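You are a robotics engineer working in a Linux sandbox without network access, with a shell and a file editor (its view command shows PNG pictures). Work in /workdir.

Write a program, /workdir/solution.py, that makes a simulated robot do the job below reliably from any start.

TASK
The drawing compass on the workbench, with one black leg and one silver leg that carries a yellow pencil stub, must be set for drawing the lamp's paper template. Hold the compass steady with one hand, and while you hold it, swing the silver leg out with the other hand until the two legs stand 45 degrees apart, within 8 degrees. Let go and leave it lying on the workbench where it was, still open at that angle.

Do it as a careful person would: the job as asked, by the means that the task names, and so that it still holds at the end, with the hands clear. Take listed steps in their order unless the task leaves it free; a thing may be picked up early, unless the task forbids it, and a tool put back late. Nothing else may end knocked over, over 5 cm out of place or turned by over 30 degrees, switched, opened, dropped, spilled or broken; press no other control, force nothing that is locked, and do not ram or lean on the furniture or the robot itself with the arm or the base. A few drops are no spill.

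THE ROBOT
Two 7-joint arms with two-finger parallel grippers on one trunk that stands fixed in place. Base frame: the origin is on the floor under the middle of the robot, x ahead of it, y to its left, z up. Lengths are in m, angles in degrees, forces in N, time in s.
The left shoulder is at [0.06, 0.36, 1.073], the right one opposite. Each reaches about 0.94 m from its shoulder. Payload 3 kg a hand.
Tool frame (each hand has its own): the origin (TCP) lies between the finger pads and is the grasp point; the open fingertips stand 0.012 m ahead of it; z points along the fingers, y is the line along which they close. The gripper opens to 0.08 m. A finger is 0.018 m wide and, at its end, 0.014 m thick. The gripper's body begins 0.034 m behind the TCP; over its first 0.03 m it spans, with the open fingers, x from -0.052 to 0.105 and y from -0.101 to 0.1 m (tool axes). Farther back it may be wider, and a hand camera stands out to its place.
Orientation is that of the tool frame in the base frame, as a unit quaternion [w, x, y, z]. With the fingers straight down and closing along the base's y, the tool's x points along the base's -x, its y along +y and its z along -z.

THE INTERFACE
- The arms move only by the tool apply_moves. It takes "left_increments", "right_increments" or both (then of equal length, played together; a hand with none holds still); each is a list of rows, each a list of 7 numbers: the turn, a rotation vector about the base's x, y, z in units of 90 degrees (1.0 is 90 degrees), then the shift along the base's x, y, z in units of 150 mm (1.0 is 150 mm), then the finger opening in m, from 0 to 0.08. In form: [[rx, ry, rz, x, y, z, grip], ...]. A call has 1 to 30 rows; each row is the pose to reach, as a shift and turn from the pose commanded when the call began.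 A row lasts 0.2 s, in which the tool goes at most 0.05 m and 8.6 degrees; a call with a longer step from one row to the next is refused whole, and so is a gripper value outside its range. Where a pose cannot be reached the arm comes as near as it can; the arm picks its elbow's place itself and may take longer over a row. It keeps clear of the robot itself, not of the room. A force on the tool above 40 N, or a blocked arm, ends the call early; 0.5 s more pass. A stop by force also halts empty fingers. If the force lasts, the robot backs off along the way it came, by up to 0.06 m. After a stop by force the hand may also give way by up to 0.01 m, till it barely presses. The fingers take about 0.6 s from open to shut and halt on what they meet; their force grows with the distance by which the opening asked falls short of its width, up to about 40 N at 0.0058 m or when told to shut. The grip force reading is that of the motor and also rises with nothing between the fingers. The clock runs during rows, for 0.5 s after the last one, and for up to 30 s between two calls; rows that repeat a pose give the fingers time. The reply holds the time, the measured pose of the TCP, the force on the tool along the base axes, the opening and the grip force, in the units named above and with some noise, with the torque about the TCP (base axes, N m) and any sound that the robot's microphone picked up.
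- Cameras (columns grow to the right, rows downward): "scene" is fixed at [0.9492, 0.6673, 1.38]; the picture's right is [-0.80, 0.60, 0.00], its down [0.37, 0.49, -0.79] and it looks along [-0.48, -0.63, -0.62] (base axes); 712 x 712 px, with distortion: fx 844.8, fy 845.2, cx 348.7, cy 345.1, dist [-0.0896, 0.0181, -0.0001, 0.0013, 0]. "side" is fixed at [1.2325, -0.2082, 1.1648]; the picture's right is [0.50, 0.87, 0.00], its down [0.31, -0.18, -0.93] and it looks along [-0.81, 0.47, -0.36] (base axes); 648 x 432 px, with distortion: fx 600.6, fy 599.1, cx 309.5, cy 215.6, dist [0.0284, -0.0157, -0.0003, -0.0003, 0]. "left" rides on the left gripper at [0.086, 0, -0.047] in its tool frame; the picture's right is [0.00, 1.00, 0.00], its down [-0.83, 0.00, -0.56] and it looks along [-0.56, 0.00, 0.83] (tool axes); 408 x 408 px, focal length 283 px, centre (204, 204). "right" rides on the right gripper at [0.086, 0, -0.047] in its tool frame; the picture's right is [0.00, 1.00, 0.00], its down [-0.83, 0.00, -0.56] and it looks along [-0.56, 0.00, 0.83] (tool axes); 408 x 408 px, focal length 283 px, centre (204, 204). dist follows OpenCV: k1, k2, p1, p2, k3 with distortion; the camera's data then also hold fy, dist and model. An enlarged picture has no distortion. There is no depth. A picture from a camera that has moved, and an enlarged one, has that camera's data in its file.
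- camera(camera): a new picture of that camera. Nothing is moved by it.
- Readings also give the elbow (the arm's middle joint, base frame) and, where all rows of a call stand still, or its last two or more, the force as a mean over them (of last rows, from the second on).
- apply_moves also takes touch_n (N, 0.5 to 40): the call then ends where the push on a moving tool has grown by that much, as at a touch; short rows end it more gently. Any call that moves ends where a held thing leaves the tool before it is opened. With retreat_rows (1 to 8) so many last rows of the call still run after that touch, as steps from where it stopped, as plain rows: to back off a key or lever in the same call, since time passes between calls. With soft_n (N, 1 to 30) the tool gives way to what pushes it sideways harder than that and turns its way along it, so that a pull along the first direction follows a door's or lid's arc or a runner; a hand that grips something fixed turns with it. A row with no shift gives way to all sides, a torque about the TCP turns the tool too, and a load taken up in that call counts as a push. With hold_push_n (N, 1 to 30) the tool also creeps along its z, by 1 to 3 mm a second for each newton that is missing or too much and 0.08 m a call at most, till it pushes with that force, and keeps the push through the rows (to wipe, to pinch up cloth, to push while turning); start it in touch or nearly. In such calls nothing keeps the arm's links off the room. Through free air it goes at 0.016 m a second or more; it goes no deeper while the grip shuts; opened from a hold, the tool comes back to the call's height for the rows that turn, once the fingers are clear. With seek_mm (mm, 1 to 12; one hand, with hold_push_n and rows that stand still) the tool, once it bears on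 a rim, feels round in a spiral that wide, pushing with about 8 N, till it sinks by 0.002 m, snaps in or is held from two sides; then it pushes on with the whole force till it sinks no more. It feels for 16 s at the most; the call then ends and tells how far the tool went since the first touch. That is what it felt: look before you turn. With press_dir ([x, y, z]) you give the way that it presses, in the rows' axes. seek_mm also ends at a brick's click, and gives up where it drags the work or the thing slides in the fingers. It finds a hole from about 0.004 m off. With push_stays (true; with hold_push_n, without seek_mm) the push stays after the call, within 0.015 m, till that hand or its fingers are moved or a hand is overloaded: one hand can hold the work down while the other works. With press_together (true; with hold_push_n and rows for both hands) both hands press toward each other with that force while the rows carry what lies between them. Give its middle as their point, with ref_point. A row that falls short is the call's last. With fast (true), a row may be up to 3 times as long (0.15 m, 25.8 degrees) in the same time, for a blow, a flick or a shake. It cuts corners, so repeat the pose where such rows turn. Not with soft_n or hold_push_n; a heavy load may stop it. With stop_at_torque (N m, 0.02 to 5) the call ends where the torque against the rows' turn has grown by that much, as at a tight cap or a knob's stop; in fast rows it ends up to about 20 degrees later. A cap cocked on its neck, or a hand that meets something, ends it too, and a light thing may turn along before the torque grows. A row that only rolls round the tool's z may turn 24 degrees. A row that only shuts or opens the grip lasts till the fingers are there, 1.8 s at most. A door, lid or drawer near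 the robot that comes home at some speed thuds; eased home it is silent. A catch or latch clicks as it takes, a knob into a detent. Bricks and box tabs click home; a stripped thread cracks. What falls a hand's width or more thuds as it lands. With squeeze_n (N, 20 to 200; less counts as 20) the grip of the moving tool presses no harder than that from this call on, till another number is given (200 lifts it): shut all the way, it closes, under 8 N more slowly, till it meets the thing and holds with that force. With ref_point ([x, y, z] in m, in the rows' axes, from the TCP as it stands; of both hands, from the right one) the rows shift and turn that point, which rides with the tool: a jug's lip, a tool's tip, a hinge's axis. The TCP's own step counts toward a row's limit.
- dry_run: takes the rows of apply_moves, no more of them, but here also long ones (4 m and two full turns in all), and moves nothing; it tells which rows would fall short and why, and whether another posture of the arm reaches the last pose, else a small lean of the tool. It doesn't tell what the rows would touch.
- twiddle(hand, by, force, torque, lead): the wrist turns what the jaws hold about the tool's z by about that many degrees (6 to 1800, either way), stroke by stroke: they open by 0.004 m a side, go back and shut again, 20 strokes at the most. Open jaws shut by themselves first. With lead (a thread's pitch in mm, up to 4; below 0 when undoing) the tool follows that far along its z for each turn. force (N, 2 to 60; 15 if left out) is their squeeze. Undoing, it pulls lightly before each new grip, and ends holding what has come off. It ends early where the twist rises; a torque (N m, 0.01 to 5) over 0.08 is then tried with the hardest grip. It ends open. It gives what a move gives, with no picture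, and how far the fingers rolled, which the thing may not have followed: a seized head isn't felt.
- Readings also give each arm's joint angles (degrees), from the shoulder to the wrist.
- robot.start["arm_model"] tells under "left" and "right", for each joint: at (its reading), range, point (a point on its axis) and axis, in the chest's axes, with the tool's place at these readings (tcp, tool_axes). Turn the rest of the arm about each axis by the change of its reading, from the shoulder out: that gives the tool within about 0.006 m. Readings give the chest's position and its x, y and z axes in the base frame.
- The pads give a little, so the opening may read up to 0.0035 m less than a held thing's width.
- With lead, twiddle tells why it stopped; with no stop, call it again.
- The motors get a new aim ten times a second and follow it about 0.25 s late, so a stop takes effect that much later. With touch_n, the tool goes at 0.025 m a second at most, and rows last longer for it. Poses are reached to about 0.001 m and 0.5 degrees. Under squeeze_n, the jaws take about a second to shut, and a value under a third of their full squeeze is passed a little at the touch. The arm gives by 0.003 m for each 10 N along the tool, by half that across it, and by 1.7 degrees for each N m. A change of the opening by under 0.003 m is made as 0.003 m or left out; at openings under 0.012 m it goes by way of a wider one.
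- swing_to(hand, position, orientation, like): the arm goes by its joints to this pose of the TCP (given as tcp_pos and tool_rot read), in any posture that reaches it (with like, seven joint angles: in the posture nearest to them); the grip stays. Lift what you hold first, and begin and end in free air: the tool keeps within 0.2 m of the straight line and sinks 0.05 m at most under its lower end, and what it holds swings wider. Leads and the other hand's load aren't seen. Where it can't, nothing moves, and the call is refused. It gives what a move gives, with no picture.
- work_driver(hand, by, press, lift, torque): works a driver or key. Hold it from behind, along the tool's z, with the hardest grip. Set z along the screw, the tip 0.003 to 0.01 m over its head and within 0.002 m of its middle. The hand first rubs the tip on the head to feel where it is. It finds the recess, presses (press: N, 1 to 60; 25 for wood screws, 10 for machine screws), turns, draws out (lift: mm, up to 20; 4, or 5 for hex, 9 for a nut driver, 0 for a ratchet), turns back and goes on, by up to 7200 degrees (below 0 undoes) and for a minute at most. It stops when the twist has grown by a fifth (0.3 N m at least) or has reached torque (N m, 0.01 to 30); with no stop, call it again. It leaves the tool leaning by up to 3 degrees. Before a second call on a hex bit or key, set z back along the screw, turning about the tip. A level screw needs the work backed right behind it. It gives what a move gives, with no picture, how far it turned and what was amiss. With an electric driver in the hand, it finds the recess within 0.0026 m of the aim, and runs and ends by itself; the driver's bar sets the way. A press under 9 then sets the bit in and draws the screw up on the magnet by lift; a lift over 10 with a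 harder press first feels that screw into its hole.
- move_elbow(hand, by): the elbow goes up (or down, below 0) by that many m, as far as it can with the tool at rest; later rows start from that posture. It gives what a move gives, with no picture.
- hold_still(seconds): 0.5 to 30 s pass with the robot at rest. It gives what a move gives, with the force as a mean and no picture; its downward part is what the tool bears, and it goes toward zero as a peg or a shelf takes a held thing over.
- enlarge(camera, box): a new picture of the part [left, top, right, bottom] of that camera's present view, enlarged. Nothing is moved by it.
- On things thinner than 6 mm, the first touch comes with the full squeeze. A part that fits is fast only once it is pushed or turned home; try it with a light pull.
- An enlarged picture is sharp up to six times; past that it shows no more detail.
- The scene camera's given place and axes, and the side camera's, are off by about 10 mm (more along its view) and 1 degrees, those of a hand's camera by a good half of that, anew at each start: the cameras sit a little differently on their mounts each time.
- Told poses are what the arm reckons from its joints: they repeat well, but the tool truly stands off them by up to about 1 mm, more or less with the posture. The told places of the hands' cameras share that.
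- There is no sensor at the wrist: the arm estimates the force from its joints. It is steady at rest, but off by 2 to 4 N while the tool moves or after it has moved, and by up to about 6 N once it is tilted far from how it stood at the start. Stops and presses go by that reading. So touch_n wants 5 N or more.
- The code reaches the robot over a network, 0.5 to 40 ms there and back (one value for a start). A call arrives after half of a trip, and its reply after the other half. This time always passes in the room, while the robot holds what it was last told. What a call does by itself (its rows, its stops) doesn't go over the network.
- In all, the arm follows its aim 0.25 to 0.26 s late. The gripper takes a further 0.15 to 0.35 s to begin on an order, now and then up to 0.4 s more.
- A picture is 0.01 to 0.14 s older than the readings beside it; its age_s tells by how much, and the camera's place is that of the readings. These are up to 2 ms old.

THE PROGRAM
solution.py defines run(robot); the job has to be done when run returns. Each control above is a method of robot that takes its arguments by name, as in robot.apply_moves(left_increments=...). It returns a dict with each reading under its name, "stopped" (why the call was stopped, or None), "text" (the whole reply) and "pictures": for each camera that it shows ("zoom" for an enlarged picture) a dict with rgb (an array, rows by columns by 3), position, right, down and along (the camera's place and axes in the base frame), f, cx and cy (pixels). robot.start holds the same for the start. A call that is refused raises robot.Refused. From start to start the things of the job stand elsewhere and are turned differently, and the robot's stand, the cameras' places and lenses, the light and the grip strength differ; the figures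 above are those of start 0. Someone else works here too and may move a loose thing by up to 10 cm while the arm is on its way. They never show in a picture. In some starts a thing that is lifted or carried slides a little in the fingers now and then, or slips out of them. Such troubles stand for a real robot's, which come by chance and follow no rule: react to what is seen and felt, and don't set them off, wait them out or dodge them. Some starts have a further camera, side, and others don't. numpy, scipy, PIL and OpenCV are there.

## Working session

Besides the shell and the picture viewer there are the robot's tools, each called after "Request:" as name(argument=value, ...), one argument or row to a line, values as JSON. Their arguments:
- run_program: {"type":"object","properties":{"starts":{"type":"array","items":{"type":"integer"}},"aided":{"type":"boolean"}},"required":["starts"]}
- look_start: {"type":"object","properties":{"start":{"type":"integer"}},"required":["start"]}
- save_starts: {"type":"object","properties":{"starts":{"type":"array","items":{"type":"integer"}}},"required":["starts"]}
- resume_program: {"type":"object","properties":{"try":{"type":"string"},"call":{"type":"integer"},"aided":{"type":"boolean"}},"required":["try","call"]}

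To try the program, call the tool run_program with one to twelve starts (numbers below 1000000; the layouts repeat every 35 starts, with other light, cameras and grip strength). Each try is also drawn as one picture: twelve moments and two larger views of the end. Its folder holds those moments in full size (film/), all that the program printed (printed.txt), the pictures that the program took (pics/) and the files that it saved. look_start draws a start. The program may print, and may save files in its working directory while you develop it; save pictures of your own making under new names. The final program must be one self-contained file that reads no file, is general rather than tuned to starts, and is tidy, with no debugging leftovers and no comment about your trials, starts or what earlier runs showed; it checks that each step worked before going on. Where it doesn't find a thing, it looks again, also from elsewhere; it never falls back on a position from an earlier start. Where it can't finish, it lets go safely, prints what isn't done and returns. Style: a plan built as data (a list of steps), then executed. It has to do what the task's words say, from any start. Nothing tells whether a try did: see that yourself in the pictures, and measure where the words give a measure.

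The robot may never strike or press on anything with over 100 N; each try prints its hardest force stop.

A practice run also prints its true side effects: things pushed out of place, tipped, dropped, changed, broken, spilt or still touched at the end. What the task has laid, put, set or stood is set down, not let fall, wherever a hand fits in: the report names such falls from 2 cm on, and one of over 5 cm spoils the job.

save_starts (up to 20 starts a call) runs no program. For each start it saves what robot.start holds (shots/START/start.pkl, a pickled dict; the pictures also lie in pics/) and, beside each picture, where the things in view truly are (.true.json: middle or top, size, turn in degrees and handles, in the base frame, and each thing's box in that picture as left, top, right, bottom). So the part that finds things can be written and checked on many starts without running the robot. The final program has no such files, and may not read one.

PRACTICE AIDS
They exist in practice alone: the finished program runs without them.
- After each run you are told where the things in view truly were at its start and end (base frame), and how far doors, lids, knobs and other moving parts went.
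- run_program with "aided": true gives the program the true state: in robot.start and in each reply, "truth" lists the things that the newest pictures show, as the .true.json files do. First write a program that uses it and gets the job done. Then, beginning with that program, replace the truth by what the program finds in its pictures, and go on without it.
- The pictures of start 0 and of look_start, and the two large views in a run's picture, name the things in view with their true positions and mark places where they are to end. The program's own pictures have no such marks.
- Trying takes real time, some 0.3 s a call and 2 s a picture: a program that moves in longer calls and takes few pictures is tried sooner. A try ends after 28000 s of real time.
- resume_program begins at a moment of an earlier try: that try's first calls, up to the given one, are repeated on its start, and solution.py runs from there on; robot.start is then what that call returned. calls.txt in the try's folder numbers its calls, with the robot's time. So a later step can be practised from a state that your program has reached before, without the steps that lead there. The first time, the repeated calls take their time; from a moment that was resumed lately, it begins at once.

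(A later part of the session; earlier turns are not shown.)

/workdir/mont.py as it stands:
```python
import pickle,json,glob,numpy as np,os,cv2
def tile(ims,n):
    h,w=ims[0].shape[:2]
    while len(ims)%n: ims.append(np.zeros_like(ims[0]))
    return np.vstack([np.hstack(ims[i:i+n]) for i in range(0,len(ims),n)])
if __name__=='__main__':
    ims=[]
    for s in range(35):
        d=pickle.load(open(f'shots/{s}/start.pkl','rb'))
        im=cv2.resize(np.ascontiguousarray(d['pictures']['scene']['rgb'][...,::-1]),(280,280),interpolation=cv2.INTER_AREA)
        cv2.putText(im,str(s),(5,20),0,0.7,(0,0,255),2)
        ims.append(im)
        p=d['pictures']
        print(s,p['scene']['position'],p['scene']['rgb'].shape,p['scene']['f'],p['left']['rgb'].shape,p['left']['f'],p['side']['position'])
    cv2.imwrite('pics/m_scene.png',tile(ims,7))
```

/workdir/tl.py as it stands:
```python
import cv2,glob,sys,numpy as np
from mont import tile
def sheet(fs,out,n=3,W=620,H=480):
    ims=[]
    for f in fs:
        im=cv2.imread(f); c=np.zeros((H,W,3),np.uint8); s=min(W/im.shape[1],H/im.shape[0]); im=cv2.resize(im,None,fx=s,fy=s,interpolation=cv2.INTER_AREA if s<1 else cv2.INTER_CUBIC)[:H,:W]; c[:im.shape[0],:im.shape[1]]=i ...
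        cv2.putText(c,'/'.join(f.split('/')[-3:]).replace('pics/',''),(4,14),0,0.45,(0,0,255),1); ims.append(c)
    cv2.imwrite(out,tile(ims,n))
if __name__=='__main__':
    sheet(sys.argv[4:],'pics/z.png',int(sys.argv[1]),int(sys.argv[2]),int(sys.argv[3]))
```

```bash
cd /workdir; for s in 3 4 5; do echo == $s; head -17 runs/009_start$s/printed.txt | cut -c1-260; done; echo == 10; head -10 runs/009_start10/printed.txt | cut -c1-200;  echo == 8; head -7 runs/009_start8/printed.txt | cut -c1-200
```

```text
== 3
    fit 1 score 0.77 guess [-0.3, 2.9, -5.8, -0.0, 0.4] -> [-0.0, 2.8, -5.4, -0.1, 0.6]
survey (0.857 -0.021 257 13) err [-0.0, 2.8, -5.4, -0.1, 0.6] edge 0.832 0.0 inside 0.016 things 6921 t 29.0
plan [('take', 'r:leg:out14'), ('slide', 'r:leg:out14', '(0.837 -0.021 277 13)'), ('take', 'l:body:out19'), ('swing', 'r:leg:out14'), ('leave', 'left'), ('slide', 'r:leg:out14', '(0.881 -0.021 257 45)'), ('leave', 'right')]
    fit 1 score 0.68 guess [-0.0, 2.8, -5.4, -0.1, 0.6] -> [-1.6, 2.3, -4.2, 0.4, 0.5]
    feel 4.5
  take r:leg:out14 t=58.4 w=0.08,0.0057 g=0.0,23.8 Mz=0.04,0.08 true=(0.855 -0.018 -103 12) err=[0.6, 1.8, 0.3, 0.4, 0.5]
  slide r:leg:out14 (0.837 -0.021 277 13) t=61.2 w=0.08,0.0055 g=0.1,23.3 Mz=0.05,0.07 true=(0.835 -0.020 -83 12) err=[0.8, 1.8, 0.3, -0.1, 0.5]
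    fit 1 score 0.41 guess [0.8, 1.8, 0.3, -0.1, 0.5] -> [-0.4, -0.6, 0.0, 0.5, 0.1]
    feel 0.3
  take l:body:out19 t=77.5 w=0.0053,0.0057 g=38.6,23.9 Mz=0.08,0.14 true=(0.834 -0.019 -83 12) err=[0.7, 0.3, 0.3, 0.5, 0.1]
   stopped: stopped in row 14 (right hand): the held thing left the tool; the commanded pose is now the measured one
Setback: the right hand didn't arrive (stopped in row 14 (right hand): the held thing left the tool; the commanded pose is now the measured one).
   TEXT ['heard: thud']
  leave left t=90.1 w=0.0244,0.0 g=0.0,30.4 Mz=-0.17,0.14 true=(0.624 0.005 -45 18) err=[176.8, 163.2, 0.3, -37.5, -5.7]
Setback while letting go: the right hand has no proper hold.
  leave right t=102.1 w=0.0244,0.0239 g=0.1,0.1 Mz=0.05,0.14 true=(0.624 0.005 -45 18) err=[206.7, 190.3, 0.3, -58.1, -5.7]
    fit 1 score 0.37 guess [266.7, 38.3, -11.3, -177.3, 34.1] -> [267.9, 38.5, -11.2, -177.4, 35.1]
== 4
    fit 1 score 0.97 guess [0.1, 2.0, -1.4, 0.2, -0.0] -> [0.2, 2.0, -0.9, 0.1, 0.3]
survey (0.860 0.051 276 12) err [0.2, 2.0, -0.9, 0.1, 0.3] edge 0.664 0.08 inside 0.187 things 10104 t 29.0
plan [('take', 'l:body:in31'), ('slide', 'l:body:in31', '(0.820 0.051 276 12)'), ('take', 'r:leg:out19'), ('swing', 'r:leg:out19'), ('leave', 'left'), ('slide', 'r:leg:out19', '(0.860 0.051 276 45)'), ('leave', 'right')]
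    fit 1 score 0.84 guess [0.2, 2.0, -0.9, 0.1, 0.3] -> [-2.3, -0.0, -0.7, 0.3, 0.1]
    feel 0.2
  take l:body:in31 t=49.5 w=0.0053,0.08 g=35.1,0.0 Mz=0.18,-0.12 true=(0.858 0.051 -84 12) err=[-2.3, -0.0, -0.5, 0.3, 0.1]
  slide l:body:in31 (0.820 0.051 276 12) t=51.8 w=0.0053,0.08 g=34.4,0.1 Mz=-0.04,-0.08 true=(0.820 0.048 -84 12) err=[-3.0, 0.3, -0.5, 0.1, 0.1]
    fit 1 score 0.92 guess [-3.0, 0.3, -0.5, 0.1, 0.1] -> [-0.2, 0.7, -0.4, 0.1, 0.1]
    feel 0.0
  take r:leg:out19 t=69.0 w=0.0053,0.0062 g=34.9,21.2 Mz=0.02,-0.02 true=(0.820 0.050 -84 12) err=[1.8, 0.5, -0.4, 0.1, 0.1]
   stopped: stopped in row 25 (left hand): the held thing left the tool; the commanded pose is now the measured one
Setback: the right hand didn't arrive (stopped in row 25 (left hand): the held thing left the tool; the commanded pose is now the measured one).
  leave right t=84.2 w=0.0,0.0242 g=25.0,0.0 Mz=0.13,-0.1 true=(0.788 0.057 -122 12) err=[1.1, 1.4, -0.4, 38.1, -0.1]
Setback while letting go: the left hand has no proper hold.
  leave left t=96.9 w=0.0239,0.0242 g=0.0,0.2 Mz=0.24,0.03 true=(0.789 0.081 -149 12) err=[-15.7, 16.5, -0.4, 65.1, -0.1]
    fit 1 score 0.75 guess [-1.8, 0.8, -1.9, 0.6, -0.1] -> [-1.5, 1.3, -1.4, 0.6, -0.2]
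survey (0.791 0.081 212 12) err [-1.5, 1.3, -1.4, 0.6, -0.2] edge 0.676 0.0 inside 0.115 things 10125 t 111.0
== 5
    fit 1 score 0.75 guess [4.0, 3.8, -4.1, 0.1, 0.4] -> [3.1, 2.7, -3.4, 2.0, 2.0]
survey (0.683 0.148 310 14) err [3.1, 2.7, -3.4, 2.0, 2.0] edge 0.636 0.0 inside 0.034 things 7700 t 27.4
plan [('take', 'l:body:out14'), ('take', 'r:leg:out19'), ('swing', 'r:leg:out19'), ('leave', 'right'), ('slide', 'l:body:out14', '(0.691 0.148 310 45)'), ('leave', 'left')]
    fit 1 score 0.35 guess [3.1, 2.7, -3.4, 2.0, 2.0] -> [4.3, 0.3, -3.1, 1.1, 0.5]
    feel 3.4
  take l:body:out14 t=45.0 w=0.0054,0.08 g=31.4,0.0 Mz=0.06,-0.01 true=(0.680 0.145 -51 12) err=[0.7, 0.5, 0.3, 0.1, 0.5]
    fit 1 score 0.87 guess [0.7, 0.5, 0.3, 0.1, 0.5] -> [0.2, -1.7, 0.0, 0.8, -0.1]
    feel -0.0
  take r:leg:out19 t=63.4 w=0.0054,0.0061 g=31.5,26.7 Mz=0.12,-0.16 true=(0.680 0.146 -51 12) err=[1.0, -2.4, 0.0, 0.8, -0.3]
Setback: the left hand has no proper hold.
  leave left t=78.0 w=0.024,0.0061 g=0.1,26.3 Mz=-0.11,-0.03 true=(0.670 0.139 -64 35) err=[1.0, -0.8, 0.0, 13.8, 13.7]
  slide r:leg:out19 (0.683 0.148 310 14) t=79.0 w=0.024,0.0061 g=0.1,26.2 Mz=-0.15,0.03 true=(0.672 0.142 -63 35) err=[1.2, 0.6, 0.0, 13.0, 13.7]
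  leave right t=88.6 w=0.024,0.024 g=0.1,0.0 Mz=-0.06,-0.02 true=(0.672 0.142 -63 35) err=[1.2, 0.6, 0.0, 13.0, 13.7]
    fit 1 score 0.96 guess [1.2, 3.0, -1.7, -0.1, 0.4] -> [0.7, 2.6, -1.5, 0.0, 0.1]
survey (0.675 0.143 297 35) err [0.7, 2.6, -1.5, 0.0, 0.1] edge 0.633 0.0 inside 0.017 things 7758 t 99.8
plan [('take', 'l:body:out19'), ('take', 'r:leg:out14'), ('swing', 'r:leg:out14'), ('leave', 'right'), ('slide', 'l:body:out19', '(0.691 0.148 310 45)'), ('leave', 'left')]
    fit 1 score 0.53 guess [0.7, 2.6, -1.5, 0.0, 0.1] -> [4.6, 0.6, -2.2, 0.5, 1.8]
== 10
    fit 1 score 0.86 guess [0.6, 0.3, -0.1, 0.3, 0.7] -> [0.1, -0.0, 0.4, 0.2, 0.4]
survey (0.701 0.287 7 12) err [0.1, -0.0, 0.4, 0.2, 0.4] edge 0.584 0.0 inside 0.112 things 11377 t 28.0
plan [('take', 'l:body:out14'), ('slide', 'l:body:out14', '(0.681 0.267 -73 12)'), ('take', 'r:leg:out19'), ('swing', 'r:leg:out19'), ('leave', 'right'), ('slide', 'l:body:out14', '(0.701 0.287 7 45)'
    fit 1 score 0.62 guess [0.1, -0.0, 0.4, 0.2, 0.4] -> [-0.6, 0.4, 0.6, 0.1, 0.4]
    feel -0.3
  take l:body:out14 t=46.3 w=0.0053,0.08 g=35.1,0.0 Mz=0.08,0.05 true=(0.701 0.288 7 12) err=[-0.7, -0.6, 0.3, 0.1, 0.4]
  slide l:body:out14 (0.681 0.267 -73 12) t=53.9 w=0.0053,0.08 g=34.8,0.0 Mz=0.18,-0.01 true=(0.681 0.268 -73 12) err=[0.4, -0.1, 0.3, 0.2, 0.4]
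    fit 1 score 0.93 guess [0.4, -0.1, 0.3, 0.2, 0.4] -> [-2.6, -0.8, -0.1, 1.4, 0.7]
    feel 0.4
Setback: the right hand has no proper hold.
== 8
    fit 1 score 0.97 guess [1.4, 0.0, -6.8, 1.0, 1.1] -> [0.4, 0.8, -5.8, 0.8, 0.2]
survey (0.818 -0.017 100 12) err [0.4, 0.8, -5.8, 0.8, 0.2] edge 0.631 0.05 inside 0.199 things 9563 t 28.5
plan [('take', 'r:body:out14c5'), ('slide', 'r:body:out14c5', '(0.718 0.003 120 12)'), ('take', 'l:leg:out14'), ('swing', 'l:leg:out14'), ('leave', 'left'), ('slide', 'r:body:out14c5', '(0.818 -0.017 
    fit 1 score 0.64 guess [0.4, 0.8, -5.8, 0.8, 0.2] -> [4.3, -0.1, -5.2, 0.7, 0.5]
Setback: something is under the right hand's fingers.
  leave right t=58.6 w=0.0801,0.0238 g=0.0,0.1 Mz=0.04,0.07 true=(0.820 -0.017 99 12) err=[4.3, -0.1, -5.2, 0.7, 0.5]
    fit 1 score 0.94 guess [1.4, 0.6, -6.0, 0.9, 1.2] -> [0.8, 1.1, -5.0, 0.8, 0.2]
```

```bash
cd /workdir; ls runs/009_start3/pics | grep png | head -20 | tr '\n' ' '; python3 tl.py 4 408 408 $(ls runs/009_start3/pics/*.png | grep -v 000_ | head -8)
```

```text
000_left.png 000_right.png 000_scene.png 000_side.png 001_scene.png 005_right.png 007_right.png 010_right.png 011_zoom.png 016_right.png 029_left.png 053_right.png 055_right.png 057_right.png 060_scene.png 061_side.png 063_left.png 066_left.png 068_left.png 069_zoom.png 
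```

View /workdir/pics/z.png

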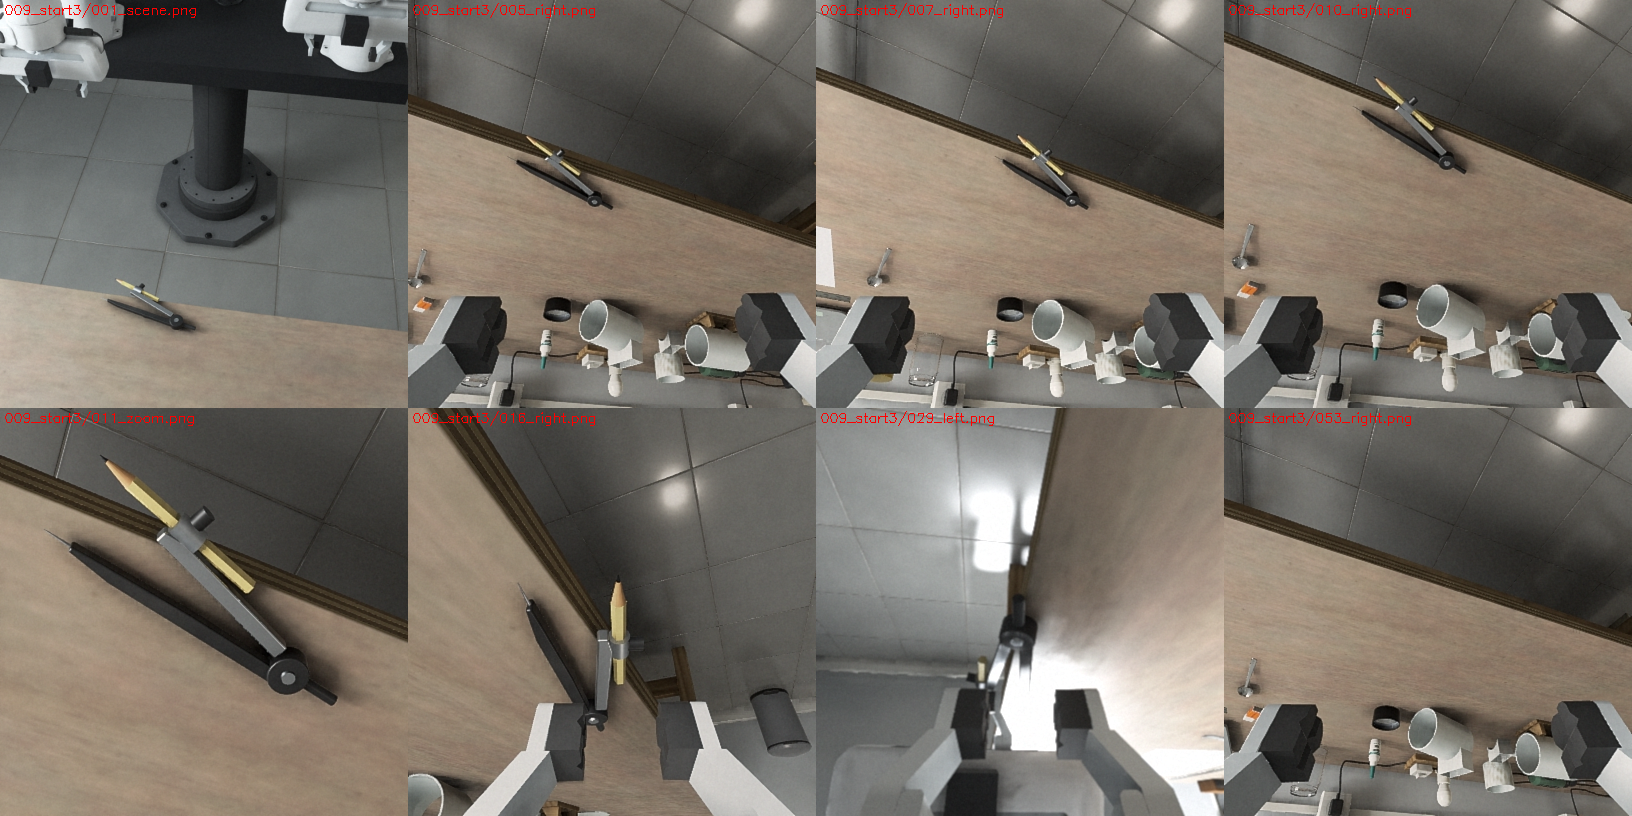

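```bash
cd /workdir && ls && cat mk.sh && cat src/a_head.py && cat src/b_vision.py
```

```text
body.py
bundle.py
core.py
h.py
mk.sh
mont.py
pics
rect.py
runs
shots
solution.py
src
start0
summ.py
t1.py
t2.py
t3.py
t4.py
tb.py
tdry.py
tl.py
tp.py
tq.py
ts.py
vis.py
x_dry.py
cd /workdir/src; cat a_head.py b_vision.py c_plan.py d_job.py > ../core.py
if [ "$1" = final ]; then cp ../core.py ../solution.py; else cat ../core.py z_dev.py > ../solution.py; fi
"""Open a drawing compass to 45 degrees with two hands.

One hand pinches the stem behind the hub and holds it still; the other pinches
the pencil on the silver leg and swings it about the hinge. Where both hands
can't get at the compass as it lies, the first one slides it over the bench to
where they can, and the last one slides it back.

The work goes in rounds: look, build a list of steps, carry them out. A step
that fails ends the round with both hands clear, and the next round looks anew.
Lengths are in m, angles in degrees; poses are 4 x 4 matrices in the base frame.
"""
import copy
import itertools
from collections import namedtuple

import cv2
import numpy as np
from scipy.ndimage import distance_transform_edt, map_coordinates
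from scipy.spatial.transform import Rotation

GOAL = 45.0
MM = 0.001
UP = np.array([0.0, 0.0, 1.0])
SHOULDER = {"left": np.array([0.06, 0.36, 1.073]), "right": np.array([0.06, -0.36, 1.073])}
OTHER = {"left": "right", "right": "left"}


class Setback(Exception):
    """A step didn't work out."""


# ---------------------------------------------------------------- geometry

def shift(x=0.0, y=0.0, z=0.0):
    pose = np.eye(4)
    pose[:3, 3] = x, y, z
    return pose


def turned(rotation):
    pose = np.eye(4)
    pose[:3, :3] = rotation.as_matrix()
    return pose


def spin(axis, degrees):
    return turned(Rotation.from_euler(axis, degrees, degrees=True))


def rotation_of(pose):
    return Rotation.from_matrix(pose[:3, :3])


def moved(pose, points):
    """Points given in a pose's frame (or in those of many poses), in the outer frame."""
    return points @ pose[..., :3, :3].swapaxes(-1, -2) + pose[..., None, :3, 3]


def wrap(degrees):
    return (degrees + 180) % 360 - 180


def norm(vectors):
    return np.linalg.norm(vectors, axis=-1)


# ------------------------------------------------------------- the compass

def rod(start, end, radius, end_radius=None, sides=12):
    start, end = np.array(start, float), np.array(end, float)
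    axis = (end - start) / norm(end - start)
    across = np.cross(axis, UP) if abs(axis[2]) < 0.9 else np.array([1.0, 0.0, 0.0])
    around = np.arange(sides) * 2 * np.pi / sides
    ring = np.outer(np.cos(around), across) + np.outer(np.sin(around), np.cross(axis, across))
    return np.vstack([start + radius * ring, end + (end_radius or radius) * ring]) * MM


def bar(corners):
    return np.array([(x, y, z) for x, y in corners for z in (2.7, 9.9)]) * MM


PENCIL_SLANT = 4.9


def on_pencil(x, outward=0.0):
    """The point of the pencil's axis at x along the silver leg, in mm."""
    slope = np.tan(np.radians(PENCIL_SLANT))
    return np.array([x + outward * slope, -16.4 + slope * (x - 46) - outward, 6.0])


# Convex pieces as (part, look, corners). Each part has its origin on the bench
# under the hinge, and x along its leg; the "body" is the one with the black leg.
PIECES = [
    ("body", "dark", rod((0, 0, 0), (0, 0, 11.6), 10.6, sides=24)),
    ("body", "dark", rod((-31.6, 0, 6), (-8, 0, 6), 2.9)),
    ("body", "dark", bar([(5, 0.5), (5, 8.8), (98.6, 8.8), (98.6, 2.7), (120.6, 3.9), (120.6, 5.8)])),
    ("leg", "silver", bar([(12.5, -1), (12.5, -9), (93.8, -9.8), (93.8, -1.2)])),
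    ("leg", "yellow", rod(on_pencil(47.7), on_pencil(115.2), 3.9)),
    ("leg", "wood", rod(on_pencil(115.2), on_pencil(129.2), 3.9, 0.3)),
    ("leg", "silver", rod(on_pencil(79.4), on_pencil(93.3), 5.8)),
    ("leg", "dark", rod(on_pencil(85.8), on_pencil(85.8, 12.8), 3.6)),
]
SKELETON = {
    "body": np.linspace((-30, 0, 6), (135, 5, 6), 23) * MM,
    "leg": np.vstack([np.linspace((10, -5, 6), (90, -5, 6), 11),
                      np.linspace(on_pencil(48), on_pencil(130), 11), on_pencil(86, 12)]) * MM,
}
MIDDLE = 51.5 * MM
MASSES = {"body": (0.53, (0.029, 0.002, 0.0)), "leg": (0.47, (0.067, -0.011, 0.0))}


class Compass(namedtuple("Compass", "x y z yaw angle")):
    """The hinge's place on the bench, the black leg's heading and the opening."""

    def frame(self, part):
        return shift(*self[:3]) @ spin("z", self.yaw - (self.angle if part == "leg" else 0.0))

    def points(self, points, on_leg):
        return np.where(on_leg[:, None], moved(self.frame("leg"), points), moved(self.frame("body"), points))

    def skeleton(self):
        return np.vstack([moved(self.frame(part), points) for part, points in SKELETON.items()])

    def middle(self):
        return (self.frame("body") @ (MIDDLE, 0, 0, 1))[:3]

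    def balance_point(self):
        return sum(mass * self.frame(part) @ (*at, 1) for part, (mass, at) in MASSES.items())[:3]

    def slid(self, dx, dy, turn):
        """Shifted, and turned about its middle."""
        yaw = np.radians(self.yaw + turn)
        x, y, _ = self.middle() + (dx - MIDDLE * np.cos(yaw), dy - MIDDLE * np.sin(yaw), 0)
        return self._replace(x=x, y=y, yaw=self.yaw + turn)

    def offset(self, other):
        """How far the other one's middle lies away, and by how much it is turned."""
        return norm((other.middle() - self.middle())[:2]), abs(wrap(other.yaw - self.yaw))

    def way_to(self, other, count):
        """So many stages of the motion to the other one, both ends included."""
        dx, dy, _ = other.middle() - self.middle()
        return [self.slid(t * dx, t * dy, t * wrap(other.yaw - self.yaw))
                ._replace(angle=self.angle + t * (other.angle - self.angle))
                for t in np.linspace(0, 1, count)]


# ---------------------------------------------------------------- pictures

class View:
    """A picture as brightness, redness and yellowness, with its camera."""

    def __init__(self, picture):
        self.eye = np.array(picture["position"], float)
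        self.axes = np.array([picture["right"], picture["down"], picture["along"]], float)
        self.focal = np.array([picture["f"], picture.get("fy", picture["f"])])
        self.centre = np.array([picture["cx"], picture["cy"]]) - 0.5
        self.dist = picture.get("dist")
        r, g, b = np.moveaxis(cv2.GaussianBlur(np.asarray(picture["rgb"], np.float32), (0, 0), 0.8), -1, 0)
        total = r + g + b + 45
        self.light, self.red, self.yellow = np.log(total), (r - b) / total, (2 * g - r - b) / total
        self.size = np.array(total.shape[::-1])
        self.blinds = []

    def project(self, points):
        seen = (points - self.eye) @ self.axes.T
        x, y = np.moveaxis(seen[..., :2] / np.maximum(seen[..., 2:], MM), -1, 0)
        if self.dist is not None:
            k1, k2, p1, p2, k3 = self.dist
            r = np.minimum(x * x + y * y, 1.0)
            gain = 1 + k1 * r + k2 * r ** 2 + k3 * r ** 3
            x, y = (x * gain + 2 * p1 * x * y + p2 * (r + 2 * x * x),
                    y * gain + 2 * p2 * x * y + p1 * (r + 2 * y * y))
        return np.stack([x, y], -1) * self.focal + self.centre

    def on_level(self, pixels, z):
        """Where the rays of these pixels meet the height z (hand cameras only)."""
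        rays = (pixels - self.centre) / self.focal @ self.axes[:2] + self.axes[2]
        return self.eye + rays * ((z - self.eye[2]) / rays[..., 2])[..., None]

    def covers(self, pixels):
        return np.all((pixels >= 3) & (pixels < self.size - 4), -1)

    def sees(self, points):
        """Which points are in the picture and not behind one of its blinds (pose, box corners)."""
        free = self.covers(self.project(points))
        for pose, low, high in self.blinds:
            eye = moved(np.linalg.inv(pose), self.eye[None])
            rays = moved(np.linalg.inv(pose), points)[:, None] - eye + 1e-9
            a, b = (low - eye) / rays, (high - eye) / rays
            enter, leave = np.minimum(a, b).max(-1), np.maximum(a, b).min(-1)
            free &= ~((enter < np.minimum(leave, 1)) & (leave > 0)).any(-1)
        return free

    def pixels_per_mm(self, points):
        return self.focal[0] * MM / norm(points - self.eye)

    def from_above(self, image, points):
        pixels = self.project(points).astype(np.float32)
        return cv2.remap(image, pixels, None, cv2.INTER_LINEAR, borderMode=cv2.BORDER_REPLICATE), self.covers(pixels)

    def remounted(self, tool, error):
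        """The view with the camera shifted (mm, tool axes) and rolled (degrees) on its mount."""
        view = copy.copy(self)
        view.eye = self.eye + tool[:3, :3] @ error[:3] * MM
        view.axes = Rotation.from_rotvec(self.axes[2] * error[3], degrees=True).apply(self.axes)
        return view


def sample(image, pixels):
    return map_coordinates(image, [pixels[..., 1], pixels[..., 0]], order=1, mode="nearest")


def grid(centre, half, cell):
    steps = np.arange(-half, half + cell / 2, cell)
    return np.stack([*np.meshgrid(steps, steps, indexing="ij"), np.zeros((len(steps),) * 2)], -1) + centre


def steepest_rise(profiles, steps):
    """Where each profile rises most, the middle being preferred, and by how much."""
    rise, at = profiles[:, 4:] - profiles[:, :-4], steps[2:-2]
    peak = np.argmax(rise * np.exp(-0.5 * (at / at[-1]) ** 2), 1).clip(1, len(at) - 2)
    before, top, after = (rise[np.arange(len(peak)), peak + k] for k in (-1, 0, 1))
    between = np.clip(0.5 * (before - after) / np.minimum(before - 2 * top + after, -1e-9), -1, 1)
    return at[peak] + between * (at[1] - at[0]), top


def robust_step(slopes, misses, weights, tolerance, stiffness, pull):
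    """The least-squares step that explains the misses, little heeding outliers, with a prior."""
    step = np.zeros(slopes.shape[1])
    for _ in range(6):
        trust = weights / (1 + ((misses - slopes @ step) / tolerance) ** 2)
        step = np.linalg.solve(slopes.T @ (slopes * trust[:, None]) + np.diag(stiffness),
                               slopes.T @ (trust * misses) + stiffness * pull)
    return step


# Edges of a dark finger pad (x, y, z in mm, in the tool frame with the jaws shut),
# each with the direction in the picture in which it gets brighter.
PAD = np.array(
    [(6.45, y, 11.7, 0, -1) for y in (2, 3.5, 5, 6.5, 8)]
    + [(-10.95, y, -3.75, 0, 1) for y in (2, 3.5, 5)]
    + [(x, y, 12.05, -1, 0) for x, y in ((4.05, -0.6), (2.55, -0.5), (1.05, 0), (-4.95, -0.45), (-6.45, -0.3), (-7.95, 0))]
    + [(-10.95, 0.4, z, -1, 0) for z in (9.6, 8.1, 0.1, -1.9)])
PAD_NORMALS = np.vstack([PAD[:, 3:], PAD[:, 3:] * (-1, 1)])


class Mount:
    """How a hand's camera truly sits, judged by where it sees that hand's finger pads."""

    SHIFTS = np.array(list(itertools.product(np.arange(-20.0, 21.0), repeat=3)))

    def __init__(self):
        self.votes, self.shots, self.error = 0.0, [], np.zeros(4)

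    def learn(self, view, tool, width):
        pad = PAD[:, :3] * MM + (0, width / 2, 0)
        pads = moved(tool, np.vstack([pad, pad * (1, -1, 1)]))
        across = PAD_NORMALS * view.pixels_per_mm(pads.mean(0))
        pixels = view.project(pads - (self.SHIFTS @ tool[:3, :3].T * MM)[:, None])
        rise = sample(view.light, pixels + across) - sample(view.light, pixels - across)
        self.votes += (np.clip(rise, -0.3, 0.3) * view.covers(pixels)).mean(1)
        self.shots.append((view, tool, pads, across))
        self.error = np.append(self.SHIFTS[self.votes.argmax()], 0)
        for reach in (1.6, 1.2, 0.8):
            slopes, misses, weights = map(np.concatenate, zip(*(self.compare(*shot, reach) for shot in self.shots)))
            self.error += robust_step(slopes, misses, weights, 0.3 * reach, np.array([1e-3, 1e-3, 1e-3, 0.1]), 0)

    def compare(self, view, tool, pads, across, reach):
        pixels = view.remounted(tool, self.error).project(pads)
        steps = np.arange(-reach - 0.4, reach + 0.41, 0.2)
        misses, rise = steepest_rise(np.exp(sample(view.light, pixels[:, None] + steps[:, None] * across[:, None]) / 2), steps)
        slopes = [((view.remounted(tool, self.error + nudge).project(pads) - pixels) * across).sum(1) / norm(across) ** 2
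                  for nudge in np.eye(4)]
        return np.transpose(slopes), misses, np.clip(rise / 1.5, 0, 1) * view.covers(pixels)


# ----------------------------------------------------- finding the compass

CELL = 2.5 * MM
TURN = 4


def stencils(pieces):
    """For each heading: the pieces from above, less a ring round them."""
    made = []
    for yaw in range(0, 360, TURN):
        fine = np.zeros((500, 500), np.uint8)
        for corners in pieces:
            flat = moved(spin("z", yaw), corners)[:, 1::-1] / CELL * 4 + 249.5
            cv2.fillConvexPoly(fine, cv2.convexHull(flat.round().astype(np.int32)), 255)
        shape = cv2.resize(fine, (125, 125), interpolation=cv2.INTER_AREA).astype(np.float32)
        ring = cv2.dilate(shape, np.ones((9, 9))) - cv2.dilate(shape, np.ones((5, 5)))
        made.append(shape / shape.sum() - 0.7 * ring / ring.sum())
    return made


BODY_STENCILS = stencils([corners for part, _, corners in PIECES if part == "body"])
PENCIL_STENCILS = stencils([corners for _, look, corners in PIECES if look == "yellow"])


def search(view, centre, half):
    """The best match of a dark body and a yellow pencil on the level of centre, as (score, compass)."""
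    def matches(image, floor, span, full, shapes):
        flat, seen = view.from_above(image, points)
        flat = np.clip((flat - floor) / span * 255, 0, 255).astype(np.uint8)
        contrast = (flat.astype(np.float32) - cv2.medianBlur(flat, 27)) * span / 255
        marks = np.clip(contrast / full, 0, 1) * seen
        return np.maximum([cv2.filter2D(marks, -1, shape, borderType=cv2.BORDER_CONSTANT) for shape in shapes], 0)

    points = grid(centre + 6 * MM * UP, half, CELL)
    body = matches(view.light, 3.5, 3.5, -0.6, BODY_STENCILS)
    pencil = matches(view.yellow, -0.2, 0.5, 0.06, PENCIL_STENCILS)
    openings = np.arange(80 // TURN)
    score = pencil.copy()
    for opening in openings[1:]:
        np.maximum(score, np.roll(pencil, opening, 0), out=score)
    score *= body
    heading, i, j = np.unravel_index(score.argmax(), score.shape)
    angle = TURN * pencil[heading - openings, i, j].argmax()
    return score.max(), Compass(*points[i, j, :2], centre[2], float(TURN * heading), float(angle))


Outline = namedtuple("Outline", "points on_leg normals looks")


def outline(view, compass):
    """Points every 2 mm along the compass's outline as the view shows it, each in its part's frame."""
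    hulls = []
    for part, _, corners in PIECES:
        pixels = view.project(moved(compass.frame(part), corners)).astype(np.float32)
        order = cv2.convexHull(pixels, returnPoints=False)[:, 0]
        hulls.append((corners[order], pixels[order]))
    scale = view.pixels_per_mm(compass.middle())
    rows = []
    for (part, look, _), (corners, pixels) in zip(PIECES, hulls):
        others = [other for _, other in hulls if other is not pixels]
        for i in range(len(corners) * (look != "wood")):
            side = pixels[i] - pixels[i - 1]
            count = int(norm(corners[i] - corners[i - 1]).clip(0, norm(side) / scale * MM) / (2 * MM) + 0.6)
            normal = np.array([side[1], -side[0]]) / (norm(side) + 1e-9)
            normal *= np.sign(normal @ (pixels[i] - pixels.mean(0)))
            for t in (np.arange(count) + 0.5) / max(count, 1):
                beside = (pixels[i - 1] + t * side + 0.7 * scale * normal).tolist()
                if all(cv2.pointPolygonTest(other, beside, True) < -0.6 * scale for other in others):
                    rows.append((corners[i - 1] + t * (corners[i] - corners[i - 1]), part == "leg", normal, look))
    return Outline(*map(np.array, zip(*rows)))


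STEP = np.array([MM, MM, MM, 0.5, 0.5])
Match = namedtuple("Match", "slopes misses weights looks")


def match(view, compass, reach):
    """How far (mm) the edges in the view lie off the compass's outline, and how a STEP would change that."""
    line = outline(view, compass)
    points = compass.points(line.points, line.on_leg)
    pixels, scale = view.project(points), view.pixels_per_mm(points)
    spacing = max(0.35, 0.6 / scale.mean())
    steps = np.arange(-int(reach / spacing) - 3, int(reach / spacing) + 4) * spacing
    across = pixels[:, None] + steps[:, None] * (line.normals * scale[:, None])[:, None]
    light, red, yellow = (sample(image, across) for image in (view.light, view.red, view.yellow))
    looks = line.looks[:, None]
    profiles = np.select([looks == "dark", looks == "yellow"], [light / 0.15 + red / 0.06, -yellow / 0.02], red / 0.02)
    misses, rise = steepest_rise(profiles, steps)
    slopes = [((view.project(Compass(*(compass + nudge)).points(line.points, line.on_leg)) - pixels) * line.normals).sum(1) / scale
              for nudge in np.diag(STEP)]
    seen = view.sees(points)
    return Match(np.transpose(slopes)[seen], misses[seen], np.clip(rise, 0, 1)[seen], line.looks[seen])


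def fit(views, guess, doubt):
    """Fit the outline to the views; doubt tells how far each figure of the guess may be off.

    Returns the share of the outline that is borne out, and the compass.
    """
    def matches(compass, reach):
        return Match(*map(np.concatenate, zip(*(match(view, compass, reach) for view in views))))

    def settle(compass):
        for reach in (7, 5, 3.5, 2.5, 1.5, 1.2):
            slopes, misses, weights, looks = matches(compass, reach)
            step = robust_step(slopes, misses, weights * np.where(looks == "silver", 0.4, 1), 0.3 * reach,
                               (STEP / doubt) ** 2, np.subtract(guess, compass) / STEP)
            compass = Compass(*(compass + step * STEP))
        _, misses, weights, looks = matches(compass, 2.5)
        hits = (np.abs(misses) < 1) & (weights > 0.6)
        return np.mean([hits[looks == look].sum() / max(30, np.sum(looks == look)) for look in ("dark", "yellow")]), compass

    return max(settle(guess._replace(yaw=guess.yaw + turn, angle=guess.angle + turn)) for turn in (0, -4, 4, -8, 8, 13))


# --------------------------------------------------------------- the bench

def front_edge(view, compass):
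    """The longest step in colour before the compass, as a point on it and the way into the bench."""
    best = 0.0, compass.middle() - (0.3, 0, 0), np.array([1.0, 0.0, 0.0])
    for slant in np.arange(-15, 15.1, 1.5):
        pose = shift(*compass.middle()) @ spin("z", slant)
        points = moved(pose, grid(np.zeros(3), 0.3, CELL)[:130])
        (light, seen), (red, _) = (view.from_above(image, points) for image in (view.light, view.red))
        seen = seen[4:] & seen[:-4]
        for row in np.flatnonzero(seen.sum(1) > 60):
            strength = sum(abs(np.median((image[row + 4] - image[row])[seen[row]])) / unit
                           for image, unit in ((light, 0.3), (red, 0.04)))
            if strength > max(best[0], 0.7):
                best = strength, points[row + 2, 120], pose[:3, 0]
    return best[1:]


def relief(views, level):
    """Points on the edges that the first view shows, their heights found by matching the other views.

    Edges are changes of colour and sharp changes of brightness, which leaves shadows out.
    """
    def marks(view):
        return np.dstack([view.light - cv2.GaussianBlur(view.light, (0, 0), 2), 5 * cv2.GaussianBlur(view.red, (0, 0), 0.7)])

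    def slopes(image):
        return np.dstack([cv2.Sobel(image, -1, 1, 0), cv2.Sobel(image, -1, 0, 1)]) / 8

    def patch(vectors):
        return cv2.blur(np.abs(vectors).sum(-1), (7, 7))

    first, *others = views
    pixels = np.dstack(np.meshgrid(*map(np.arange, first.size)))
    own = slopes(marks(first))
    heights = level + np.arange(-0.004, 0.17, 0.004)
    misfit = np.zeros((len(heights), *first.light.shape), np.float32)
    for other in others:
        image = marks(other)
        for k, z in enumerate(heights):
            warped, seen = other.from_above(image, first.on_level(pixels, z))
            theirs = slopes(warped)
            misfit[k] += np.where(seen, patch(own - theirs) / (patch(own) + patch(theirs) + 1e-6), 1) / len(others)
    sure = (norm(own) > max(0.035, 4 * np.median(norm(own)))) & (misfit.min(0) < 0.36)
    sure &= cv2.blur(sure.astype(np.float32), (15, 15)) > 0.1
    return first.on_level(pixels[sure], heights[misfit.argmin(0)[sure]])


class Bench:
    """The bench round the compass: its front edge, and the room beside what else is on it."""

    CELL, HALF, LAYER = 0.005, 0.5, 0.02

    def __init__(self, views, compass):
        self.edge, self.inward = front_edge(views[-1], compass)
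        self.corner = compass.middle() - (self.HALF, self.HALF, 0)
        things = relief(views, compass.z)
        own = norm(things[:, None] - compass.skeleton()).min(1, initial=1.0) < 0.02
        self.things = things[~own & (self.inside(things) > 0.015)]
        layer, i, j = self.cells(self.things + 0.015 * UP)
        tops = np.full((int(2 * self.HALF / self.CELL),) * 2, -1)
        tops[0, 0] = 10
        np.maximum.at(tops, (i, j), layer)
        self.room = np.array([distance_transform_edt(tops < k) * self.CELL for k in range(11)])

    def cells(self, points):
        i, j, layer = np.moveaxis((points - self.corner) / (self.CELL, self.CELL, self.LAYER), -1, 0).astype(int)
        last = int(2 * self.HALF / self.CELL) - 1
        return layer.clip(0, 10), i.clip(0, last), j.clip(0, last)

    def inside(self, points):
        return (points - self.edge) @ self.inward

    def crowding(self, points):
        """A cost for a set of points (or each of many) that comes close to other things."""
        cells = self.cells(points)
        wanted = np.where(cells[0] > 0, 0.03, 0.012)
        return 10 * np.maximum(wanted - self.room[cells], 0).max(-1) / MM
```

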